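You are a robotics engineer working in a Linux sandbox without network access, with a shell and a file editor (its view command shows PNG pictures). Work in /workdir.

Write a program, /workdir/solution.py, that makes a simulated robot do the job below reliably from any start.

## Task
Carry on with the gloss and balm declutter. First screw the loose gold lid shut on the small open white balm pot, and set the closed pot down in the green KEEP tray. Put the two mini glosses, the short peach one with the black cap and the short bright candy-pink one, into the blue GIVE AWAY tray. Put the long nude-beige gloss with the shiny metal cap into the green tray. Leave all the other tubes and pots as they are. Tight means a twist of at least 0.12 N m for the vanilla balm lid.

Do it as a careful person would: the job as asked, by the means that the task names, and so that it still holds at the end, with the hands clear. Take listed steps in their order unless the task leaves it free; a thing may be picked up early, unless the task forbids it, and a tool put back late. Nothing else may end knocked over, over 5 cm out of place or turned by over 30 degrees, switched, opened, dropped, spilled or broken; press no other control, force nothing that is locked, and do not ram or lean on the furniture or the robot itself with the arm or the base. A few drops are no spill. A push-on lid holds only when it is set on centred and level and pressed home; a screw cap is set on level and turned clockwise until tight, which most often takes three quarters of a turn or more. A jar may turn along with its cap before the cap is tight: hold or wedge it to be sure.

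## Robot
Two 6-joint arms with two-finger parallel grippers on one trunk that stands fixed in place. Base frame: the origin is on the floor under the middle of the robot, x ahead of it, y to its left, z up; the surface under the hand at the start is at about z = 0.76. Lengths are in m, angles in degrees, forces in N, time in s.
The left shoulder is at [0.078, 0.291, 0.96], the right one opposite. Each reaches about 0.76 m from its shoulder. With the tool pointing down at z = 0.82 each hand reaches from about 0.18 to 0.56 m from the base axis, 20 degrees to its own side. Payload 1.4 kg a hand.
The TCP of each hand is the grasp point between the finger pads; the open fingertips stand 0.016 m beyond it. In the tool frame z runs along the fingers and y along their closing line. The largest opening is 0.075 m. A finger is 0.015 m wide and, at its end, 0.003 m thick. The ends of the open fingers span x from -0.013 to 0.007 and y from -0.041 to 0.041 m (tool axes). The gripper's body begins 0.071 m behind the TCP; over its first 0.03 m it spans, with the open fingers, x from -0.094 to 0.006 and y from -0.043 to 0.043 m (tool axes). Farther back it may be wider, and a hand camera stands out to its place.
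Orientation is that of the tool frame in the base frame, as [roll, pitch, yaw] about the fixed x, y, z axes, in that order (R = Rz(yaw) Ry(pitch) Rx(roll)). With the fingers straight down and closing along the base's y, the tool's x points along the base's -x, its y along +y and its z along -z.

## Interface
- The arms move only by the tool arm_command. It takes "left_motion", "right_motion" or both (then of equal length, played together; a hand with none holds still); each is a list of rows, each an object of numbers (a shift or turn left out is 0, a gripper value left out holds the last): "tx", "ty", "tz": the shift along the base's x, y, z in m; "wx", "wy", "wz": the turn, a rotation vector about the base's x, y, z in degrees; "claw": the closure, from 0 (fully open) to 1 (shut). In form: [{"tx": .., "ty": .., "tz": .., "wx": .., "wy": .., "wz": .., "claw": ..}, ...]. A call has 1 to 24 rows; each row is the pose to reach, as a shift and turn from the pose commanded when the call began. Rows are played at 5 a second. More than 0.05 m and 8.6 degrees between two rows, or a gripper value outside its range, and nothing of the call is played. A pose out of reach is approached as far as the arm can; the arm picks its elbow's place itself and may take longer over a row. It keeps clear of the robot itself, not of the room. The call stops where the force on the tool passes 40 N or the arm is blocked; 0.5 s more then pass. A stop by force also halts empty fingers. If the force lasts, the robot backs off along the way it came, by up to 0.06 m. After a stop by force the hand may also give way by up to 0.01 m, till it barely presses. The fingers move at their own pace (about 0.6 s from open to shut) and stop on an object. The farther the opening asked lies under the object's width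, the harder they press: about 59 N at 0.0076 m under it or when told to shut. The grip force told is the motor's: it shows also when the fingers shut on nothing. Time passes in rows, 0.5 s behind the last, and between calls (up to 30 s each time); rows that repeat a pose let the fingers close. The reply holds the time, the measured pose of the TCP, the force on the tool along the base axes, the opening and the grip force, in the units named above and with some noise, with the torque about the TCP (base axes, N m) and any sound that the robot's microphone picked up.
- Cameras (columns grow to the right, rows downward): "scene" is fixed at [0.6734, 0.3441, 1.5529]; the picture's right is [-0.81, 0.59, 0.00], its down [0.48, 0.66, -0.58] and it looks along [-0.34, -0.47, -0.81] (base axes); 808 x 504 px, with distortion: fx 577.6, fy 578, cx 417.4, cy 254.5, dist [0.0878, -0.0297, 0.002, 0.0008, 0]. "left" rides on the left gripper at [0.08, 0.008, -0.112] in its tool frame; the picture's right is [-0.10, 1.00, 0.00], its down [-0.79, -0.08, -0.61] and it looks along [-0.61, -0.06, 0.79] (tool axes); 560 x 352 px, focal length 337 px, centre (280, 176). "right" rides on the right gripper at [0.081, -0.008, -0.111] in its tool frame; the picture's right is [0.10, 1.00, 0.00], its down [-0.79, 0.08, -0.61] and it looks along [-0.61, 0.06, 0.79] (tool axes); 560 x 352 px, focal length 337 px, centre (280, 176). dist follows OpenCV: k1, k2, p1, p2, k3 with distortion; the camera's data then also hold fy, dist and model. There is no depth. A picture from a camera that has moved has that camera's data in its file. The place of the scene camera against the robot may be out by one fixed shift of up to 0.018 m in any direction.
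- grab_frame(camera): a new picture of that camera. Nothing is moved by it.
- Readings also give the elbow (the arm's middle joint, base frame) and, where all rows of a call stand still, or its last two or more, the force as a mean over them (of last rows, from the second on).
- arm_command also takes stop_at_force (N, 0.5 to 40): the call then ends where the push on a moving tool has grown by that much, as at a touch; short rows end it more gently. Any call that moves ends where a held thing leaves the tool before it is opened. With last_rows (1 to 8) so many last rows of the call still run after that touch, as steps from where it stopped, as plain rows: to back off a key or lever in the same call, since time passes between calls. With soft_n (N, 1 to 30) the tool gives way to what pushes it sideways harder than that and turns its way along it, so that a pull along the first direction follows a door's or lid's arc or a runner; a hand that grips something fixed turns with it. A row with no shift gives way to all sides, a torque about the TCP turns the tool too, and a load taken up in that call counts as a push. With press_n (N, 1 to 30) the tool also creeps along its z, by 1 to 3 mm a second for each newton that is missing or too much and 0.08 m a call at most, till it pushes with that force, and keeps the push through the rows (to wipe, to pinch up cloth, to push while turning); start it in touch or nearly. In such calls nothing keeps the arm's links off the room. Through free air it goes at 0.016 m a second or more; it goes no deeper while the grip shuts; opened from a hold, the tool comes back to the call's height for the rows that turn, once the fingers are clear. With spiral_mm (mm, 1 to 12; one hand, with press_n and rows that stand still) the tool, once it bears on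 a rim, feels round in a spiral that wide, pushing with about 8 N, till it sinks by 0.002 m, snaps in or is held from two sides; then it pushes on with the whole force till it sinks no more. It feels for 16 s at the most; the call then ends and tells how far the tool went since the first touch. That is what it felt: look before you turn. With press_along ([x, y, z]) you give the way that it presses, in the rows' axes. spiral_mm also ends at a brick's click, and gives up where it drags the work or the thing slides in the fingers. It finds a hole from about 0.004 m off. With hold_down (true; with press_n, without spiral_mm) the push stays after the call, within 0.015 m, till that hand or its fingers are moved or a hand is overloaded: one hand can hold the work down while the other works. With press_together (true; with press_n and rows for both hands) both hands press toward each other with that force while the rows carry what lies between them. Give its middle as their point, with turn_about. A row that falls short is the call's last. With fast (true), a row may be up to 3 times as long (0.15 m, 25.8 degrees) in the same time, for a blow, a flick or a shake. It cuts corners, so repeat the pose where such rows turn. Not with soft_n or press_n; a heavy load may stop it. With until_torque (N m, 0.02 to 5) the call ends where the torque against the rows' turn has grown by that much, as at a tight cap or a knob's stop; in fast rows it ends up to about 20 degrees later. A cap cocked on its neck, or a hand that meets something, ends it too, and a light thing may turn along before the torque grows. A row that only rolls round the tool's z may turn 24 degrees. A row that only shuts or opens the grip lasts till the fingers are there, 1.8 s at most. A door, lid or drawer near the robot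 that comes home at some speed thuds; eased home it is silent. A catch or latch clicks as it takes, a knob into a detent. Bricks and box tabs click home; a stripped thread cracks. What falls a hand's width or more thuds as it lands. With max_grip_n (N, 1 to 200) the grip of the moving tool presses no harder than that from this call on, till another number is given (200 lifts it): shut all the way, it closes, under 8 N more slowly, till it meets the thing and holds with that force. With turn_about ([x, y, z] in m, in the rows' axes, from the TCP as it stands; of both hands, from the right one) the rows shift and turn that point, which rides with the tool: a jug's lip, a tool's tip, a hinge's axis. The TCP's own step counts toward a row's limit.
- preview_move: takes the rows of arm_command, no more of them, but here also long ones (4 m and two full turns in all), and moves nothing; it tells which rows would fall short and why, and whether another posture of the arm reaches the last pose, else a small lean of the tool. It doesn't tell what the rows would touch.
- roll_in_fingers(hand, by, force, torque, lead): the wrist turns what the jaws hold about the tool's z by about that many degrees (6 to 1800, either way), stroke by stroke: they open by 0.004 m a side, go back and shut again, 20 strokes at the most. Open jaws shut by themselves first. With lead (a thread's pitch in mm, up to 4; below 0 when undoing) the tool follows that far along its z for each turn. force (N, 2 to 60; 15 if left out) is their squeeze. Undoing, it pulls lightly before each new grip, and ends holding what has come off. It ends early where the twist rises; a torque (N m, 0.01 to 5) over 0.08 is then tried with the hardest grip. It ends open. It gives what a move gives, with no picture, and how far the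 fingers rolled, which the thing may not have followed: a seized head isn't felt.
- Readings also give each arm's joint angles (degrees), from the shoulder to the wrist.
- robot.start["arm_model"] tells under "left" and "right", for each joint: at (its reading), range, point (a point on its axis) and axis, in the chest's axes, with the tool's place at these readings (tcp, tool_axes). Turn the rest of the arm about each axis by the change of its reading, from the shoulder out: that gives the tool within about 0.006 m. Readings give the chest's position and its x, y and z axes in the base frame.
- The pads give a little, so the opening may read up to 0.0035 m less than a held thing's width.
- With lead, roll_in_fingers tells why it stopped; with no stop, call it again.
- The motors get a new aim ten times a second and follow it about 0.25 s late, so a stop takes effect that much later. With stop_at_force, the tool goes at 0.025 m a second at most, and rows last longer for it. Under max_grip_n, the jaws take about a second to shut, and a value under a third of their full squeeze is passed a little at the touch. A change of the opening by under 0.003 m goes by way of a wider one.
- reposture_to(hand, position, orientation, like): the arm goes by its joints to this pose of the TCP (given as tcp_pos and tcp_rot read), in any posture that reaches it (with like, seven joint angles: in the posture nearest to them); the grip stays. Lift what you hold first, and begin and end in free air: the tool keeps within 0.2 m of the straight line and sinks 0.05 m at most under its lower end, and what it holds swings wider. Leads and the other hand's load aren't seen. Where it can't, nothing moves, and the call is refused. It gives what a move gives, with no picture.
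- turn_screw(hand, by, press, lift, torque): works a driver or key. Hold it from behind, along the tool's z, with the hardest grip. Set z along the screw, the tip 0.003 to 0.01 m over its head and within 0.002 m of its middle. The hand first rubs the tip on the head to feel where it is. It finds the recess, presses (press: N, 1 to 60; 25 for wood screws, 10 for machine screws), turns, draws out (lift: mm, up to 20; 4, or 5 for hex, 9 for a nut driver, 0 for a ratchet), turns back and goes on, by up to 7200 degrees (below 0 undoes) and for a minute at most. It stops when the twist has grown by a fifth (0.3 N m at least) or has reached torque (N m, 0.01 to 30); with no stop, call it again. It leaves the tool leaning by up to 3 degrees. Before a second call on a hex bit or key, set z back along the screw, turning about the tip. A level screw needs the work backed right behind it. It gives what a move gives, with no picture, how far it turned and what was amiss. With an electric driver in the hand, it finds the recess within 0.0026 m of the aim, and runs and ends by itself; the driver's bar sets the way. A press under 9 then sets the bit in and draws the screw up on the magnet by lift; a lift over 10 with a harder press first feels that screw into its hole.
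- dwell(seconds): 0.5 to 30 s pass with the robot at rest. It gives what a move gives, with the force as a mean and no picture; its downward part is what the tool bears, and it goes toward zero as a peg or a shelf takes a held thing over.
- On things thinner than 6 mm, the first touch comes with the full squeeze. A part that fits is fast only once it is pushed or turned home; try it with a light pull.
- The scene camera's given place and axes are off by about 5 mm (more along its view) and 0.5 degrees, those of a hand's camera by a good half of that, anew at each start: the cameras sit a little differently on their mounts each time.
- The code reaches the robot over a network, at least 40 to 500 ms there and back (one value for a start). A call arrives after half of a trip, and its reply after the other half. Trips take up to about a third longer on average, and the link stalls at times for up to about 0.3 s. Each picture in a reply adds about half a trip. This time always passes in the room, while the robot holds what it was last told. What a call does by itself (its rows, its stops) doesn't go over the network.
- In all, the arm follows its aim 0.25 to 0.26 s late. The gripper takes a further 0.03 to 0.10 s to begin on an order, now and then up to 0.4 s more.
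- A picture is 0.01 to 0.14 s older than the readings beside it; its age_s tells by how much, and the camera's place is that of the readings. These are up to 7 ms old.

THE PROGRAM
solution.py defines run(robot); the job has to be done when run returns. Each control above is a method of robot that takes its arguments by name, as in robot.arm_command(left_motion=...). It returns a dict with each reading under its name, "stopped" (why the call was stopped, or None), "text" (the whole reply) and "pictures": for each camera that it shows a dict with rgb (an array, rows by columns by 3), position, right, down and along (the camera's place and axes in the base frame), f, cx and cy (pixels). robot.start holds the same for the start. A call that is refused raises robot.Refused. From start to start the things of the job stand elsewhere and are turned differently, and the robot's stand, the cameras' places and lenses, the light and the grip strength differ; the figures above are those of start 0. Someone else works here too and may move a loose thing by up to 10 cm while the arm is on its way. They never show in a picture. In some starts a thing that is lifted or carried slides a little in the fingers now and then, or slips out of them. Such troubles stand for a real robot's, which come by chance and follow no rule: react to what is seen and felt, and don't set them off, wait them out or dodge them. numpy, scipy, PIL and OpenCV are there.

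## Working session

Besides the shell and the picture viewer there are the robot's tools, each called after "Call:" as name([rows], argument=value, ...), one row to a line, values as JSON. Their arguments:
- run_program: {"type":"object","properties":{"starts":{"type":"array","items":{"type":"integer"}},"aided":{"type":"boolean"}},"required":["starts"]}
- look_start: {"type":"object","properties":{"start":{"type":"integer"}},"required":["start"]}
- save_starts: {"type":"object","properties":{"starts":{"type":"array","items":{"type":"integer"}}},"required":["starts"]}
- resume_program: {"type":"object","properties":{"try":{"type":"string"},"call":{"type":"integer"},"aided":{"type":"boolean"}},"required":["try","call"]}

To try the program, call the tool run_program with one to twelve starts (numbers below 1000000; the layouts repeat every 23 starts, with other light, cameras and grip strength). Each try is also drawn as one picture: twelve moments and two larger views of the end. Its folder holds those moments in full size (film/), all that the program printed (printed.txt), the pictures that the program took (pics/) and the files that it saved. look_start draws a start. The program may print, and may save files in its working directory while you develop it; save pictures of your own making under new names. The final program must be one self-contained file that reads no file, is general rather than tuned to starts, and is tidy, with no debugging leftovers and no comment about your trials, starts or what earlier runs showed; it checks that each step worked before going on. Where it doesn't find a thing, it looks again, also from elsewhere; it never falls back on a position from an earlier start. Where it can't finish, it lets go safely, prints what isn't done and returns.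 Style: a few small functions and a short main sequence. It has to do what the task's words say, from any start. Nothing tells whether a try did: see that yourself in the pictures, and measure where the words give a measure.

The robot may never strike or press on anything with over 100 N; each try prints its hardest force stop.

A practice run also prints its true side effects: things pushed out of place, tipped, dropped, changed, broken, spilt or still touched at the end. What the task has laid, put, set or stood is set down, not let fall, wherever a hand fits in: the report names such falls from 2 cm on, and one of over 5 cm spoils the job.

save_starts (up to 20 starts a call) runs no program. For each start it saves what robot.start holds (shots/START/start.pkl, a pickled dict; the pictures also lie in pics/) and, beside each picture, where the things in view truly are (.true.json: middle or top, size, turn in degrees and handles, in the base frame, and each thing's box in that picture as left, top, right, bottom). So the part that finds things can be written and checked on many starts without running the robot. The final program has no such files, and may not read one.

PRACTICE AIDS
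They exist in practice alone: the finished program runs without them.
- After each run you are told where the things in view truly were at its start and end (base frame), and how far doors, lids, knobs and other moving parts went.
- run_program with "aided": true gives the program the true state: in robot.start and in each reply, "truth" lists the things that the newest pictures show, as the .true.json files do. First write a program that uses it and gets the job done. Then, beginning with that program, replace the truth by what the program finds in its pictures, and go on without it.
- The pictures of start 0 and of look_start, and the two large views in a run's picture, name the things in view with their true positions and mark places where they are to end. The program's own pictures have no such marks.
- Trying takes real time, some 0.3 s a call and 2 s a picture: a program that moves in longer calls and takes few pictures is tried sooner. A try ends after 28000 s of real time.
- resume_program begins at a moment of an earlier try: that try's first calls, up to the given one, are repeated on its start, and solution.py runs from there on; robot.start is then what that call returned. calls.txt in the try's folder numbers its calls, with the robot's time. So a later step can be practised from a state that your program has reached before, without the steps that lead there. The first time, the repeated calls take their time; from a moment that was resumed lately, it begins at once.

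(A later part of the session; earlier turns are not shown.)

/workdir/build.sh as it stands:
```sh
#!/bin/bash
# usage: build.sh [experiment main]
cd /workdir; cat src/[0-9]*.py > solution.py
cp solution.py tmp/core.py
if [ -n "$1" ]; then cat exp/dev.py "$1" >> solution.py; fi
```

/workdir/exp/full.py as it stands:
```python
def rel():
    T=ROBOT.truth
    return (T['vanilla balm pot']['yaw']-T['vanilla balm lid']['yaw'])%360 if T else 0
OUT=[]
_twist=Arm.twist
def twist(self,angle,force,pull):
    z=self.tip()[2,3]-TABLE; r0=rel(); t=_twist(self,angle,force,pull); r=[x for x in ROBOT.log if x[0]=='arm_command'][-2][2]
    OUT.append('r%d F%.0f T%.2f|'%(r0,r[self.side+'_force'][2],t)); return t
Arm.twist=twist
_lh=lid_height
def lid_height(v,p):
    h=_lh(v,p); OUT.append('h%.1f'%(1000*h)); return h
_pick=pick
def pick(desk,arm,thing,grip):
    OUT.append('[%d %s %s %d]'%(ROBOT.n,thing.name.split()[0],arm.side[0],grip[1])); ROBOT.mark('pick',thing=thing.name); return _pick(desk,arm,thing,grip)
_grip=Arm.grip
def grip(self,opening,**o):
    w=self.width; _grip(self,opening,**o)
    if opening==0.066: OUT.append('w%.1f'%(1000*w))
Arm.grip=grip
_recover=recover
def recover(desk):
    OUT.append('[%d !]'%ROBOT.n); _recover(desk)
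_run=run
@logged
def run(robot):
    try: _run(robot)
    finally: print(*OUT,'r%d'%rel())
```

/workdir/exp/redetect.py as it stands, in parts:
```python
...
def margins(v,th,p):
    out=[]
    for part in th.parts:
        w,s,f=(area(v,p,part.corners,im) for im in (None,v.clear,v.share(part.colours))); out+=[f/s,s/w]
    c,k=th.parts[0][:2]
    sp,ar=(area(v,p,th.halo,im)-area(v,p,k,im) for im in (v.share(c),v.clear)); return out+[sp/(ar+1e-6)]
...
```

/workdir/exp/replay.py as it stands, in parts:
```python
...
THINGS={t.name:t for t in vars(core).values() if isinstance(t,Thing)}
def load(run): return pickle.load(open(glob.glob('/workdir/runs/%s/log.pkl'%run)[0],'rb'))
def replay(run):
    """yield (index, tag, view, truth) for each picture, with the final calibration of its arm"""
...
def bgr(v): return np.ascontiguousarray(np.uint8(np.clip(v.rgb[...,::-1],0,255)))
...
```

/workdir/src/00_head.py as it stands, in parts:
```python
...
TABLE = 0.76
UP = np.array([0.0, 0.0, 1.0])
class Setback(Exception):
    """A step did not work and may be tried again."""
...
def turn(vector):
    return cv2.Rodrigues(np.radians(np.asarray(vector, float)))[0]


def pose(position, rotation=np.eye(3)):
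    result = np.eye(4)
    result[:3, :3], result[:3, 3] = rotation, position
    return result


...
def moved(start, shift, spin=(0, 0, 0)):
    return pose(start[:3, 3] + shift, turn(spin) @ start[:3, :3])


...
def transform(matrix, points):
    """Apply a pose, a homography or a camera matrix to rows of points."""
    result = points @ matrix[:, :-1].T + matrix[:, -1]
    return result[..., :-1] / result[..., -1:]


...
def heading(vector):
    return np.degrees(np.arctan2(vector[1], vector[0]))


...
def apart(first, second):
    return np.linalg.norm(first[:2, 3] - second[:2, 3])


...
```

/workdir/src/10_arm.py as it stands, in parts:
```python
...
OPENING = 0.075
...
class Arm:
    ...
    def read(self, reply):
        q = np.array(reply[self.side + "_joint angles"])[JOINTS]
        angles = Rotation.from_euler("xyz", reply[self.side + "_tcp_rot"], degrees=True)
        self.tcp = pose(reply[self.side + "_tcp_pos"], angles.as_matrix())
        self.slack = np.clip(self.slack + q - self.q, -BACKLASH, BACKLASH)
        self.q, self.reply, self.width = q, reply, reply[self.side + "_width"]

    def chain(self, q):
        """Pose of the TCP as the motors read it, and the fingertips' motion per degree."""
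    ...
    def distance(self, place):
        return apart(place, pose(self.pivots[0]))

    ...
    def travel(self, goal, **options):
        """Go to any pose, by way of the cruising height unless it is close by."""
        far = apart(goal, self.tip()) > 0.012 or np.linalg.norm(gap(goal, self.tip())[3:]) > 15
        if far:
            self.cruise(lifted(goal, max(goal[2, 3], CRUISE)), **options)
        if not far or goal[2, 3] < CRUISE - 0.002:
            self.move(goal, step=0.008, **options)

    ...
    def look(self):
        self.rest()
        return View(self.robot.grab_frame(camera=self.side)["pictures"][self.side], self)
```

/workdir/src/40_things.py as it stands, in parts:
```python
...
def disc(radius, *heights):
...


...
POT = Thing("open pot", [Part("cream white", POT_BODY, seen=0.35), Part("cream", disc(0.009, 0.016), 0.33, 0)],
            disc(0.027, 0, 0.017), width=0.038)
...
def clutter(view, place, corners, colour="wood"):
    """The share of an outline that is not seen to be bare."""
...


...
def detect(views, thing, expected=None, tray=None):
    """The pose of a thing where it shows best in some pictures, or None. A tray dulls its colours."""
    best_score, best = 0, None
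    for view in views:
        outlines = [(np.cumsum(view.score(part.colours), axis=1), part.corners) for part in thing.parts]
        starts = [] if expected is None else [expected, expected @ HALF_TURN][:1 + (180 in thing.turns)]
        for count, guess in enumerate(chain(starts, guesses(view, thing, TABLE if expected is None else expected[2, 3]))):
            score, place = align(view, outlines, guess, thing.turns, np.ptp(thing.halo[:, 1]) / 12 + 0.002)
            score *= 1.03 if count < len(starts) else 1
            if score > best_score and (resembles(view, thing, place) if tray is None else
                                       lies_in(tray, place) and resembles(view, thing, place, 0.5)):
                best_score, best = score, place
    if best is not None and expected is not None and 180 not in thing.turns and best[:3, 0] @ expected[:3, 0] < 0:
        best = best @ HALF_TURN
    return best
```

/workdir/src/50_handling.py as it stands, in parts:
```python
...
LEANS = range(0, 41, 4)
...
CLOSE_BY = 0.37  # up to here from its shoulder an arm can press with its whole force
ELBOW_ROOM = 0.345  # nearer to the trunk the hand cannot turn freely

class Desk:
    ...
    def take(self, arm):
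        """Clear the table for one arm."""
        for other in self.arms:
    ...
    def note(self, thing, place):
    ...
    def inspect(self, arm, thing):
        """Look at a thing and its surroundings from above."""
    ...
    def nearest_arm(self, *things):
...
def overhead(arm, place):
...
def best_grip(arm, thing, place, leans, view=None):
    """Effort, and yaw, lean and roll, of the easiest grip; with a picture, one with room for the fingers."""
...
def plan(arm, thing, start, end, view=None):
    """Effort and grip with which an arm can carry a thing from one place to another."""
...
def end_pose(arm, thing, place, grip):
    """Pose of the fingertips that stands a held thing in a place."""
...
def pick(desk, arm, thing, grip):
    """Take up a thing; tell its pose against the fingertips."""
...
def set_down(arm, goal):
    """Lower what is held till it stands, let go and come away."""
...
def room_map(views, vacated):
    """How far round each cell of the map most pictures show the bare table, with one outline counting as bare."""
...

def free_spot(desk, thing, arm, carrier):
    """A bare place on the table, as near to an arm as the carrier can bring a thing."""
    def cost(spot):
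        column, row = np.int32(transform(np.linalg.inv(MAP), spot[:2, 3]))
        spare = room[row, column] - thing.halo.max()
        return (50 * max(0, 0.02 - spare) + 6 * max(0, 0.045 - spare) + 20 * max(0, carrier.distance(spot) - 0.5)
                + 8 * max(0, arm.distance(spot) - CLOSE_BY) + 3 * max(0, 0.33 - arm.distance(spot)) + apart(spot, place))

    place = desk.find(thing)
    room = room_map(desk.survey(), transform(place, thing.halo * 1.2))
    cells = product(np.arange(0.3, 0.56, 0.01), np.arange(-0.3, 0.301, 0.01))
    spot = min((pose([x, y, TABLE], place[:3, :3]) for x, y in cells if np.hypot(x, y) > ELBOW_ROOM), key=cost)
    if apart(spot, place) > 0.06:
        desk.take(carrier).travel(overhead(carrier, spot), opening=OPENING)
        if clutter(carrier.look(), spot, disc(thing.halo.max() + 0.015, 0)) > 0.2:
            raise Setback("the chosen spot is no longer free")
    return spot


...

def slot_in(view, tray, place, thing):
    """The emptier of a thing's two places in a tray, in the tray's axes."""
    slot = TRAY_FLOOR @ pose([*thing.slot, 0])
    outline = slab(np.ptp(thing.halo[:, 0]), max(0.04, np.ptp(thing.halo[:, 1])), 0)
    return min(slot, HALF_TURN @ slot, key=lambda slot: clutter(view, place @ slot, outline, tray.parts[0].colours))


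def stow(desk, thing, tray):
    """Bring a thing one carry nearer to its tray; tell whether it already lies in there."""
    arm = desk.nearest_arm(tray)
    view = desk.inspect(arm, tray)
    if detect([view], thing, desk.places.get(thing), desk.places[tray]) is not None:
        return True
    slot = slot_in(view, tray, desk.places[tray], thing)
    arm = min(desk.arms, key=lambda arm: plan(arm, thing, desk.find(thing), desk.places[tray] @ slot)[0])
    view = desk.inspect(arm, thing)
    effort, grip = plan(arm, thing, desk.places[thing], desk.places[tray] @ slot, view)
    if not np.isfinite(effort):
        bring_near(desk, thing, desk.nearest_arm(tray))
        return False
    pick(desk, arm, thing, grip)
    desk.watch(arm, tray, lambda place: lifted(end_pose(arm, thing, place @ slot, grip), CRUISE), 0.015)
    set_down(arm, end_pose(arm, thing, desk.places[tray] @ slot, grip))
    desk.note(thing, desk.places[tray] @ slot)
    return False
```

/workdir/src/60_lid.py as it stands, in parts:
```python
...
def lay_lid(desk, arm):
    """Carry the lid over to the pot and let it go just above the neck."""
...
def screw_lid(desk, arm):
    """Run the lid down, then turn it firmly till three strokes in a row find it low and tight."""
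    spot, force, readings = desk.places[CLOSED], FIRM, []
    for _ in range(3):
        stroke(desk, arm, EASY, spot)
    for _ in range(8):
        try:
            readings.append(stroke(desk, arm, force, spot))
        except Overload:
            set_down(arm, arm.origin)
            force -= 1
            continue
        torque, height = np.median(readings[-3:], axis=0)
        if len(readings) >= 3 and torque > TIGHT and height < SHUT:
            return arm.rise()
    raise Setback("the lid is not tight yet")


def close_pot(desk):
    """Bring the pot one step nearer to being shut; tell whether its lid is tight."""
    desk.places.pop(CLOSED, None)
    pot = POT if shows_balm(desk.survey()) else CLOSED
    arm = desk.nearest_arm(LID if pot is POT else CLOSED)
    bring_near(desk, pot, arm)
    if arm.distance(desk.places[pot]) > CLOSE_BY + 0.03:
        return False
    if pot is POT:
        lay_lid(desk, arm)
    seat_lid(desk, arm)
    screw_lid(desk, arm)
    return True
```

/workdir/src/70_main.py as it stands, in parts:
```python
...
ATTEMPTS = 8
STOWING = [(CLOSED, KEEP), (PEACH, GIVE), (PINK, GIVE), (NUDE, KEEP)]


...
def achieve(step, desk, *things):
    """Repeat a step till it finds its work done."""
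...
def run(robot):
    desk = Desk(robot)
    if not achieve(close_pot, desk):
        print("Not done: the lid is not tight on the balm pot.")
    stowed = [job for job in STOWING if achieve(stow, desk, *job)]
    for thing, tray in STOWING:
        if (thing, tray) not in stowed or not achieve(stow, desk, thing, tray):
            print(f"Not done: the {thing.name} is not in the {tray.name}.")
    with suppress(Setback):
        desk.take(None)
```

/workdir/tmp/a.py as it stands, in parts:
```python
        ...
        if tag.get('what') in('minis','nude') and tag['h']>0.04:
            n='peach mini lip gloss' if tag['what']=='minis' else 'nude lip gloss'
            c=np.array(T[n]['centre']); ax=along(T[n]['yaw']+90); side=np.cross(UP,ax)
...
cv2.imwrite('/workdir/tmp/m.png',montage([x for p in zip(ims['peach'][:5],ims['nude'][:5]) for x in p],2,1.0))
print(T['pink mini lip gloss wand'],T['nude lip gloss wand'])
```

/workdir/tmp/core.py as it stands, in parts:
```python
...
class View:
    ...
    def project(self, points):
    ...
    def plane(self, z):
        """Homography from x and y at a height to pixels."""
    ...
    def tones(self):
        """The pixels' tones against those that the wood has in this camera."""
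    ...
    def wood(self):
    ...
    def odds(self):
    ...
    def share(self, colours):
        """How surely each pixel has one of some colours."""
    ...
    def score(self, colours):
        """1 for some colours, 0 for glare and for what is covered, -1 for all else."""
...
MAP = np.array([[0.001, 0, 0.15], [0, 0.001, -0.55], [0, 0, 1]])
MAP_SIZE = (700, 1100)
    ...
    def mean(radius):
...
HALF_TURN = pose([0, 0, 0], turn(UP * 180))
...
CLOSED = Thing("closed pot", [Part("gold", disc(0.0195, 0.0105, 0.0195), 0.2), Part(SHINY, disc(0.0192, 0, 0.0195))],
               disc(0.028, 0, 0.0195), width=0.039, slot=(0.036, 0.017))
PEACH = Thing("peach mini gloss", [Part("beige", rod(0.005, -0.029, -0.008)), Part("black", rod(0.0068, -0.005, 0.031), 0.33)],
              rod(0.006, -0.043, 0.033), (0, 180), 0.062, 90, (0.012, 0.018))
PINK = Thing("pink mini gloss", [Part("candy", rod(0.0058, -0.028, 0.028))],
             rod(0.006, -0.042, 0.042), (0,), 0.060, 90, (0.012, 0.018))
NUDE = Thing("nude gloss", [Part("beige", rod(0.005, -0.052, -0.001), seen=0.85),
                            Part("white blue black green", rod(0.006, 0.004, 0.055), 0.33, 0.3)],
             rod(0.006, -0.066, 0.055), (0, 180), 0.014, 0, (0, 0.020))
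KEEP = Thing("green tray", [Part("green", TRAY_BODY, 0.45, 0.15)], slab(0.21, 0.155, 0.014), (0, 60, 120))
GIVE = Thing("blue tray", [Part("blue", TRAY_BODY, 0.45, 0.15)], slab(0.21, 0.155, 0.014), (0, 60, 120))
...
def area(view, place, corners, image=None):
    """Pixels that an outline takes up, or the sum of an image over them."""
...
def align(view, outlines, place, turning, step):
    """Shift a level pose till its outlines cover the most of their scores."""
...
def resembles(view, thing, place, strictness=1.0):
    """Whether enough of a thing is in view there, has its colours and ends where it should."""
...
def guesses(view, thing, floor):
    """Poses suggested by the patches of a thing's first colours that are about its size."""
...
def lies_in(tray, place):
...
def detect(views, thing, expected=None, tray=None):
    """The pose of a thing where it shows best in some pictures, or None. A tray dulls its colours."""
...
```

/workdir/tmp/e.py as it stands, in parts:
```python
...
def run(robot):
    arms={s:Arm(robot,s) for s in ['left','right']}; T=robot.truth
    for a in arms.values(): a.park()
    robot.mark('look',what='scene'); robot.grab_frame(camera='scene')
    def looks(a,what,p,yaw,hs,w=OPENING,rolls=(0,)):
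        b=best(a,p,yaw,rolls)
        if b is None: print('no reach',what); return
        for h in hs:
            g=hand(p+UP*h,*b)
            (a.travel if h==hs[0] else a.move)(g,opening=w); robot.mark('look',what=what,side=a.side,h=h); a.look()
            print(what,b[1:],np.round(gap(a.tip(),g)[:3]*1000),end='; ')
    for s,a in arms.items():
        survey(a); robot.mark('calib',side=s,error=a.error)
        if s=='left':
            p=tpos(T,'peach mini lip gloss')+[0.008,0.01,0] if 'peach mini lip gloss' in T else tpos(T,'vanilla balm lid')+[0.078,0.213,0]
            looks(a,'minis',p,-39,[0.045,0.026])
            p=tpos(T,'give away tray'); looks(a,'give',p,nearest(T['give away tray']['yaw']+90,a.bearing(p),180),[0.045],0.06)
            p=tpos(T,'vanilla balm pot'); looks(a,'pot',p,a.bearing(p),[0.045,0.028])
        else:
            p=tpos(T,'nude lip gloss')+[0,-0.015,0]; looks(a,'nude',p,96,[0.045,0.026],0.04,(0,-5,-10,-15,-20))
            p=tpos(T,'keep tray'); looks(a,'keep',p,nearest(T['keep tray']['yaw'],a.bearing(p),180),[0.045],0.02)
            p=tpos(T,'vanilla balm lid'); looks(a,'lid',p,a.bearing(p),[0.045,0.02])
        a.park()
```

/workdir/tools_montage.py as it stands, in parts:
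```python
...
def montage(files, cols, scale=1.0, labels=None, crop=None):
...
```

```bash
cd /workdir/exp; cat redetect.py | head -30; cat > intray2.py <<'EOF'
from replay import *
import os
NAME={CLOSED:'vanilla balm lid',PEACH:'peach mini lip gloss',PINK:'pink mini lip gloss',NUDE:'nude lip gloss'}
for run in sorted(d for d in os.listdir('/workdir/runs') if d.startswith(tuple(sys.argv[1:]))):
    if not os.path.exists('/workdir/runs/%s/log.pkl'%run): continue
    known={}; seen=set()
    for i,tag,v,T in replay(run):
        notes=tag.get('notes',[])
        if notes and notes[0][1] is not None and 'tray' in notes[0][0] and v.arm and v.load is None and 'load' in tag and notes[0][2] is not None:
            name,p,b=notes[0]; t=T['keep tray' if 'green' in name else 'give away tray']; tp=pose(t['centre'],turn(UP*t['yaw']))
            for th,tr in [(PEACH,GIVE),(NUDE,KEEP)]:
                if tr.name==name and NAME[th] in T and lies_in(tp,pose(T[NAME[th]]['centre'])) and th not in seen and known.get(th.name) is not None:
                    seen.add(th); e=known[th.name]
                    outlines=[(np.cumsum(v.score(q.colours),axis=1),q.corners) for q in th.parts]
                    s,pl=max((align(v,outlines,g,th.turns,0.003) for g in (e,e@HALF_TURN)),key=lambda x:x[0])
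                    fill=[area(v,pl,q.corners,v.share(q.colours))/area(v,pl,q.corners) for q in th.parts]
                    m=np.zeros(v.rgb.shape[:2],np.uint8); cv2.fillConvexPoly(m,cv2.convexHull(np.int32(v.project(transform(pl,th.parts[0].corners)))),1)
                    tray=v.share(tr.parts[0].colours)>0.8
                    print(run,th.name[:5],detect([v],th,e,p) is not None,np.array(fill),'tones',np.median(v.tones[m>0],0),'tray',np.median(v.tones[tray],0),'wood',np.median(v.tones[v.wood()],0), {k:round(float(v.odds[k][m>0].mean()),2) for k in v.odds if v.odds[k][m>0].mean()>0.1})
        for n,p,b in notes: known[n]=p
        for c in('odds','tones'): v.__dict__.pop(c,None)
EOF
python intray2.py 016 028 037 038
```

```text
# re-run the detector on the tracked looks of some runs and report margins
from replay import *
import os
def margins(v,th,p):
    out=[]
    for part in th.parts:
        w,s,f=(area(v,p,part.corners,im) for im in (None,v.clear,v.share(part.colours))); out+=[f/s,s/w]
    c,k=th.parts[0][:2]
    sp,ar=(area(v,p,th.halo,im)-area(v,p,k,im) for im in (v.share(c),v.clear)); return out+[sp/(ar+1e-6)]
if __name__=='__main__':
  R={}; bad=[]
  for run in sorted(d for d in os.listdir('/workdir/runs') if d.startswith(tuple(sys.argv[1:]))):
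    if not os.path.exists('/workdir/runs/%s/log.pkl'%run): continue
    for i,tag,v,T in replay(run):
        if 'notes' not in tag or 'load' not in tag: continue
        name,p,b=tag['notes'][0]; th=THINGS[name]
        if b is None: continue
        q=detect([v],th,b)
        if q is None:
            print(run,tag['call'],name,'FAIL',np.array(margins(v,th,b))); tag['notes']=[(name,q,b)]; bad.append(pic(run,tag,v))
        else: R.setdefault(name,[]).append(margins(v,th,q))
        for c in('odds','tones'): v.__dict__.pop(c,None)
  for k,L in R.items(): print('%-17s'%k,len(L),'min',np.min(L,0),'p5',np.percentile(L,5,axis=0),'med',np.median(L,0),'max spill %.2f'%np.max(L,0)[-1])
  if bad: cv2.imwrite('/workdir/tmp/m.png',montage(bad[:9],3,1.0))
028_start1 peach True [0.76 0.56] tones [-0.29 -0.21  0.93] tray [-0.6  -0.35  0.88] wood [ 0.    0.   -0.09] {'white': 0.22, 'beige': 0.7}
028_start1 nude  True [0.8  0.97] tones [-0.29 -0.2   0.71] tray [-0.62 -0.13  0.82] wood [ 0.    0.   -0.04] {'white': 0.17, 'beige': 0.75}
028_start5 peach True [0.79 0.71] tones [-0.27 -0.18  0.88] tray [-0.57 -0.31  0.81] wood [-0.   -0.    0.04] {'white': 0.2, 'beige': 0.73}
028_start5 nude  True [0.55 0.98] tones [-0.32 -0.2   0.93] tray [-0.61 -0.16  1.02] wood [-0.02 -0.02  0.12] {'white': 0.39, 'beige': 0.51}
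037_start12 peach True [0.63 0.55] tones [-0.32 -0.2   0.87] tray [-0.58 -0.33  0.95] wood [0.   0.01 0.01] {'white': 0.34, 'beige': 0.57}
037_start12 nude  True [0.6  0.99] tones [-0.32 -0.19  0.68] tray [-0.6  -0.14  0.8 ] wood [ 0.   -0.01 -0.05] {'white': 0.29, 'beige': 0.58}
037_start13 peach True [0.73 0.54] tones [-0.3  -0.2   0.97] tray [-0.6  -0.33  0.91] wood [-0.   -0.   -0.03] {'white': 0.26, 'beige': 0.68}
037_start13 nude  True [0.51 0.98] tones [-0.34 -0.21  0.73] tray [-0.63 -0.15  0.79] wood [ 0.01  0.01 -0.09] {'white': 0.45, 'beige': 0.47}
037_start14 peach True [0.86 0.66] tones [-0.27 -0.19  0.7 ] tray [-0.6  -0.33  0.69] wood [-0.   -0.01 -0.06] {'white': 0.13, 'beige': 0.8}
037_start14 nude  True [0.7  0.98] tones [-0.3  -0.19  0.68] tray [-0.62 -0.16  0.79] wood [-0.   -0.01 -0.08] {'white': 0.26, 'beige': 0.63}
038_start15 peach True [0.71 0.52] tones [-0.29 -0.2   0.98] tray [-0.59 -0.34  0.95] wood [-0.01 -0.    0.07] {'white': 0.26, 'beige': 0.66}
038_start15 nude  True [0.74 0.98] tones [-0.3  -0.2   0.77] tray [-0.62 -0.15  0.87] wood [ 0.   -0.   -0.02] {'white': 0.26, 'beige': 0.66}
038_start19 peach True [0.79 0.64] tones [-0.29 -0.19  0.88] tray [-0.6  -0.33  0.79] wood [-0.   -0.   -0.01] {'white': 0.17, 'beige': 0.74}
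038_start19 nude  True [0.73 0.98] tones [-0.3  -0.19  0.72] tray [-0.62 -0.15  0.86] wood [-0.   -0.01  0.01] {'white': 0.24, 'beige': 0.66}
038_start20 peach True [0.62 0.5 ] tones [-0.31 -0.2   0.98] tray [-0.59 -0.32  1.04] wood [-0.01 -0.01  0.04] {'white': 0.32, 'beige': 0.57}
038_start20 nude  True [0.61 0.98] tones [-0.31 -0.18  0.89] tray [-0.61 -0.13  0.9 ] wood [-0.    0.    0.02] {'white': 0.32, 'beige': 0.55}
038_start22 peach True [0.85 0.62] tones [-0.28 -0.18  0.9 ] tray [-0.59 -0.32  0.88] wood [-0.01 -0.01  0.08] {'white': 0.16, 'beige': 0.77}
038_start22 nude  True [0.74 0.98] tones [-0.3  -0.19  0.7 ] tray [-0.62 -0.14  0.82] wood [-0.   -0.01 -0.01] {'white': 0.24, 'beige': 0.66}
038_start23 peach True [0.93 0.46] tones [-0.26 -0.2   0.84] tray [-0.59 -0.34  0.85] wood [ 0.01  0.01 -0.03] {'beige': 0.88}
038_start23 nude  True [0.63 0.98] tones [-0.32 -0.19  0.71] tray [-0.62 -0.14  0.84] wood [ 0.01  0.01 -0.07] {'white': 0.34, 'beige': 0.56}
038_start26 peach False [0.48 0.39] tones [-0.33 -0.22  0.96] tray [-0.61 -0.34  0.99] wood [ 0.    0.01 -0.1 ] {'white': 0.36, 'beige': 0.44, 'blue': 0.12}
038_start26 nude  True [0.6  0.98] tones [-0.32 -0.19  0.69] tray [-0.62 -0.14  0.84] wood [ 0.02  0.01 -0.05] {'white': 0.37, 'beige': 0.56}
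```

```bash
cd /workdir/exp; cat > dbg.py <<'EOF'
from redetect import *
known={}
for i,tag,v,T in replay('038_start26'):
    if tag['call']==301:
        th=PEACH; e=known[th.name]; tray=tag['notes'][0][1]
        outlines=[(np.cumsum(v.score(q.colours),axis=1),q.corners) for q in th.parts]
        for g in chain((e,e@HALF_TURN),guesses(v,th,e[2,3])):
            s,pl=align(v,outlines,g,th.turns,0.003); print(round(s),pl[:3,3].round(3),round(heading(pl[:3,0])),np.array(margins(v,th,pl)),lies_in(tray,pl),resembles(v,th,pl,0.5))
        x,y=np.int32(v.project(e[:3,3])); c=lambda im:cv2.resize(im[y-50:y+50,x-30:x+30],None,fx=5,fy=5,interpolation=cv2.INTER_NEAREST)
        cv2.imwrite('../tmp/m.png',np.hstack([c(bgr(v))]+[c(np.uint8(255*np.dstack([v.share(k)]*3))) for k in('beige','black','blue','white')]))
        print(v.tones[y-20:y-10,x-2:x+2].mean((0,1)))
    for n,p,b in tag.get('notes',[]): known[n]=p
EOF
python dbg.py
```

```text
-573 [0.35 0.15 0.76] -43 [0.   1.   0.39 1.   0.05] True False
-68 [0.37 0.14 0.76] 139 [0.48 1.   0.39 1.   0.01] True True
-68 [0.37 0.14 0.76] 139 [0.48 1.   0.39 1.   0.01] True True
-463 [0.39 0.11 0.76] -38 [0.48 1.   0.   1.   0.01] True False
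[-0.53 -0.27 -0.56]
```

View /workdir/tmp/m.png

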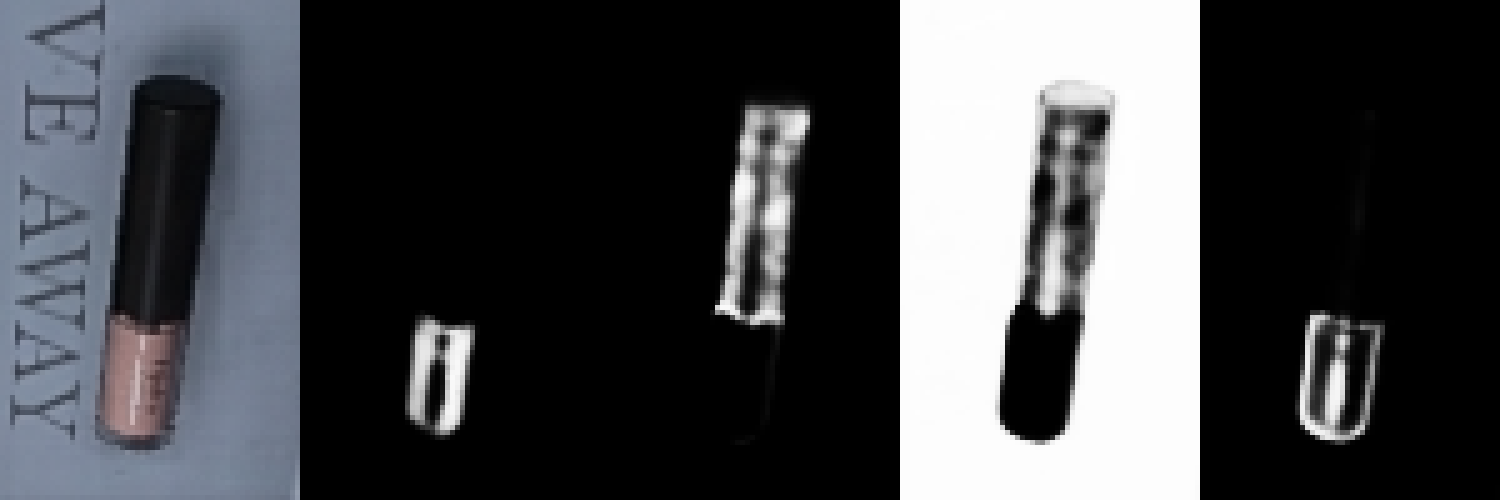

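```bash
cd /workdir; cat > exp/ed.py <<'EOF'
def edit(p,*pairs):
    p='/workdir/src/'+p; s=open(p).read()
    for a,b in pairs:
        assert s.count(a)==1,(p,a,s.count(a)); s=s.replace(a,b)
    open(p,'w').write(s)
EOF
cd exp; python - <<'EOF'
from ed import edit
edit('40_things.py',("best_score, best = 0, None","best_score, best = 0 if tray is None else -np.inf, None"))
s=open('/workdir/src/50_handling.py').read()
a=s.index('def free_spot'); b=s.index('def slot_in')
s=s[:a]+'''def free_spot(desk, thing, workers, carriers):
    """A bare place on the table that some arms can all reach, and where one of some others has room to work."""
    def cost(spot):
        column, row = np.int32(transform(np.linalg.inv(MAP), spot[:2, 3]))
        spare = room[row, column] - thing.halo.max()
        near, far = min(arm.distance(spot) for arm in workers), max(arm.distance(spot) for arm in carriers)
        shortfalls = [0.02 - spare, 0.045 - spare, far - 0.5, near - CLOSE_BY, 0.31 - near]
        return np.maximum(0, shortfalls) @ [50, 6, 20, 14, 3] + apart(spot, place)

    place = desk.find(thing)
    room = room_map(desk.survey(), transform(place, thing.halo * 1.2))
    cells = product(np.arange(0.26, 0.56, 0.01), np.arange(-0.36, 0.361, 0.01))
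    return min((pose([x, y, TABLE], place[:3, :3]) for x, y in cells if np.hypot(x, y) > TRUNK_ROOM), key=cost)


def bring_near(desk, thing, arm, workers):
    """Carry a thing into an arm's reach and towards one of some workers; tell whether it had to be moved."""
    carrier = min(desk.arms, key=lambda other: best_grip(other, thing, desk.find(thing), LEANS)[0] + 25 * (other is not arm))
    spot = free_spot(desk, thing, workers, [carrier, arm])
    if apart(spot, desk.places[thing]) < 0.015:
        return False
    if apart(spot, desk.places[thing]) > 0.06:
        desk.take(carrier).travel(overhead(carrier, spot), opening=OPENING)
        if clutter(carrier.look(), spot, disc(thing.halo.max() + 0.015, 0)) > 0.2:
            raise Setback("the chosen spot is no longer free")
    view = desk.inspect(carrier, thing)
    effort, grip = plan(carrier, thing, desk.places[thing], spot, view)
    if not np.isfinite(effort):
        raise Setback(f"the {thing.name} is out of reach")
    pick(desk, carrier, thing, grip)
    set_down(carrier, end_pose(carrier, thing, spot, grip))
    desk.note(thing, spot)
    return True


'''+s[b:]
s=s.replace('ELBOW_ROOM','TRUNK_ROOM').replace("bring_near(desk, thing, desk.nearest_arm(tray))","bring_near(desk, thing, desk.nearest_arm(tray), [desk.nearest_arm(tray)])")
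open('/workdir/src/50_handling.py','w').write(s)
edit('60_lid.py',('''    bring_near(desk, pot, arm)
    if arm.distance(desk.places[pot]) > CLOSE_BY + 0.03:
        return False
    if pot is POT:
        lay_lid(desk, arm)
''','''    for _ in range(3):
        if not bring_near(desk, pot, arm, desk.arms) or desk.nearest_arm(pot).distance(desk.places[pot]) < CLOSE_BY + 0.02:
            break
    if pot is POT:
        lay_lid(desk, arm)
    arm = desk.nearest_arm(CLOSED)
'''),('''"""Bring the pot one step nearer to being shut; tell whether its lid is tight."""''','''"""Stand the pot where an arm can press it down, put the lid on and screw it tight."""'''))
edit('70_main.py',('''STOWING = [(CLOSED, KEEP), (PEACH, GIVE), (PINK, GIVE), (NUDE, KEEP)]
''','''STOWING = [(CLOSED, KEEP), (PEACH, GIVE), (PINK, GIVE), (NUDE, KEEP)]
'''),('''    stowed = [job for job in STOWING if achieve(stow, desk, *job)]
''','''    jobs = STOWING if CLOSED in desk.places else STOWING[1:]
    stowed = [job for job in jobs if achieve(stow, desk, *job)]
'''))
EOF
cd ..; ./build.sh exp/full.py; cd exp; cat > rooms.py <<'EOF'
from replay import *
tiles=[]
for run in sys.argv[1:]:
    R=[x for x in replay(run) if x[2].arm]; views=[v for i,tag,v,T in R][:18]; T=R[17][3]
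    P=pose([*T['vanilla balm pot']['centre'][:2],TABLE]); room=room_map(views,transform(P,POT.halo*1.2))
    class D:
        def find(s,t): return P
        def survey(s): return views
    arms=sorted({v.arm for v in views},key=lambda a:a.side); L,Rt=arms
    car=min(arms,key=lambda o:best_grip(o,POT,P,LEANS)[0]+25*(o is not Rt))
    spot=free_spot(D(),POT,arms,[car,Rt]); c,r=np.int32(transform(np.linalg.inv(MAP),spot[:2,3]))
    print(run,car.side,spot[:2,3],'dist L %.3f R %.3f room %.3f'%(L.distance(spot),Rt.distance(spot),room[r,c]))
    im=np.max([cv2.warpPerspective(bgr(v),v.plane(TABLE)@MAP,MAP_SIZE,flags=cv2.WARP_INVERSE_MAP) for v in (views[0],views[9])],0)
    im[room==0]=im[room==0]//2+[100,0,0]
    for p,c in((spot,(0,255,0)),(P,(0,0,255))): cv2.circle(im,tuple(map(int,transform(np.linalg.inv(MAP),p[:2,3]))),45,c,3)
    im=np.ascontiguousarray(im[:,:560].transpose(1,0,2)[::-1,::-1]); cv2.putText(im,run,(5,40),0,1.3,(0,255,255),3)
    tiles.append(cv2.resize(im,None,fx=0.4,fy=0.4,interpolation=cv2.INTER_AREA))
cv2.imwrite('/workdir/tmp/m.png',montage(tiles,3,1.0))
EOF
python rooms.py 037_start12 037_start13 037_start14 038_start{15,19,20,22,23,26} 028_start1 028_start5 035_start7
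```

```text
037_start12 right [0.35 0.08] dist L 0.364 R 0.478 room 0.073
037_start13 right [0.36 0.09] dist L 0.366 R 0.492 room 0.070
037_start14 left [0.36 0.1 ] dist L 0.360 R 0.500 room 0.081
038_start15 right [0.33 0.11] dist L 0.330 R 0.491 room 0.072
038_start19 left [0.36 0.09] dist L 0.366 R 0.492 room 0.078
038_start20 right [ 0.43 -0.34] dist L 0.739 R 0.372 room 0.070
038_start22 right [ 0.34 -0.06] dist L 0.456 R 0.369 room 0.058
038_start23 right [ 0.4  -0.32] dist L 0.707 R 0.340 room 0.051
038_start26 right [ 0.41 -0.18] dist L 0.594 R 0.370 room 0.067
028_start1 right [ 0.39 -0.24] dist L 0.633 R 0.335 room 0.060
028_start5 right [ 0.35 -0.07] dist L 0.470 R 0.370 room 0.141
035_start7 left [0.36 0.1 ] dist L 0.360 R 0.500 room 0.091
```

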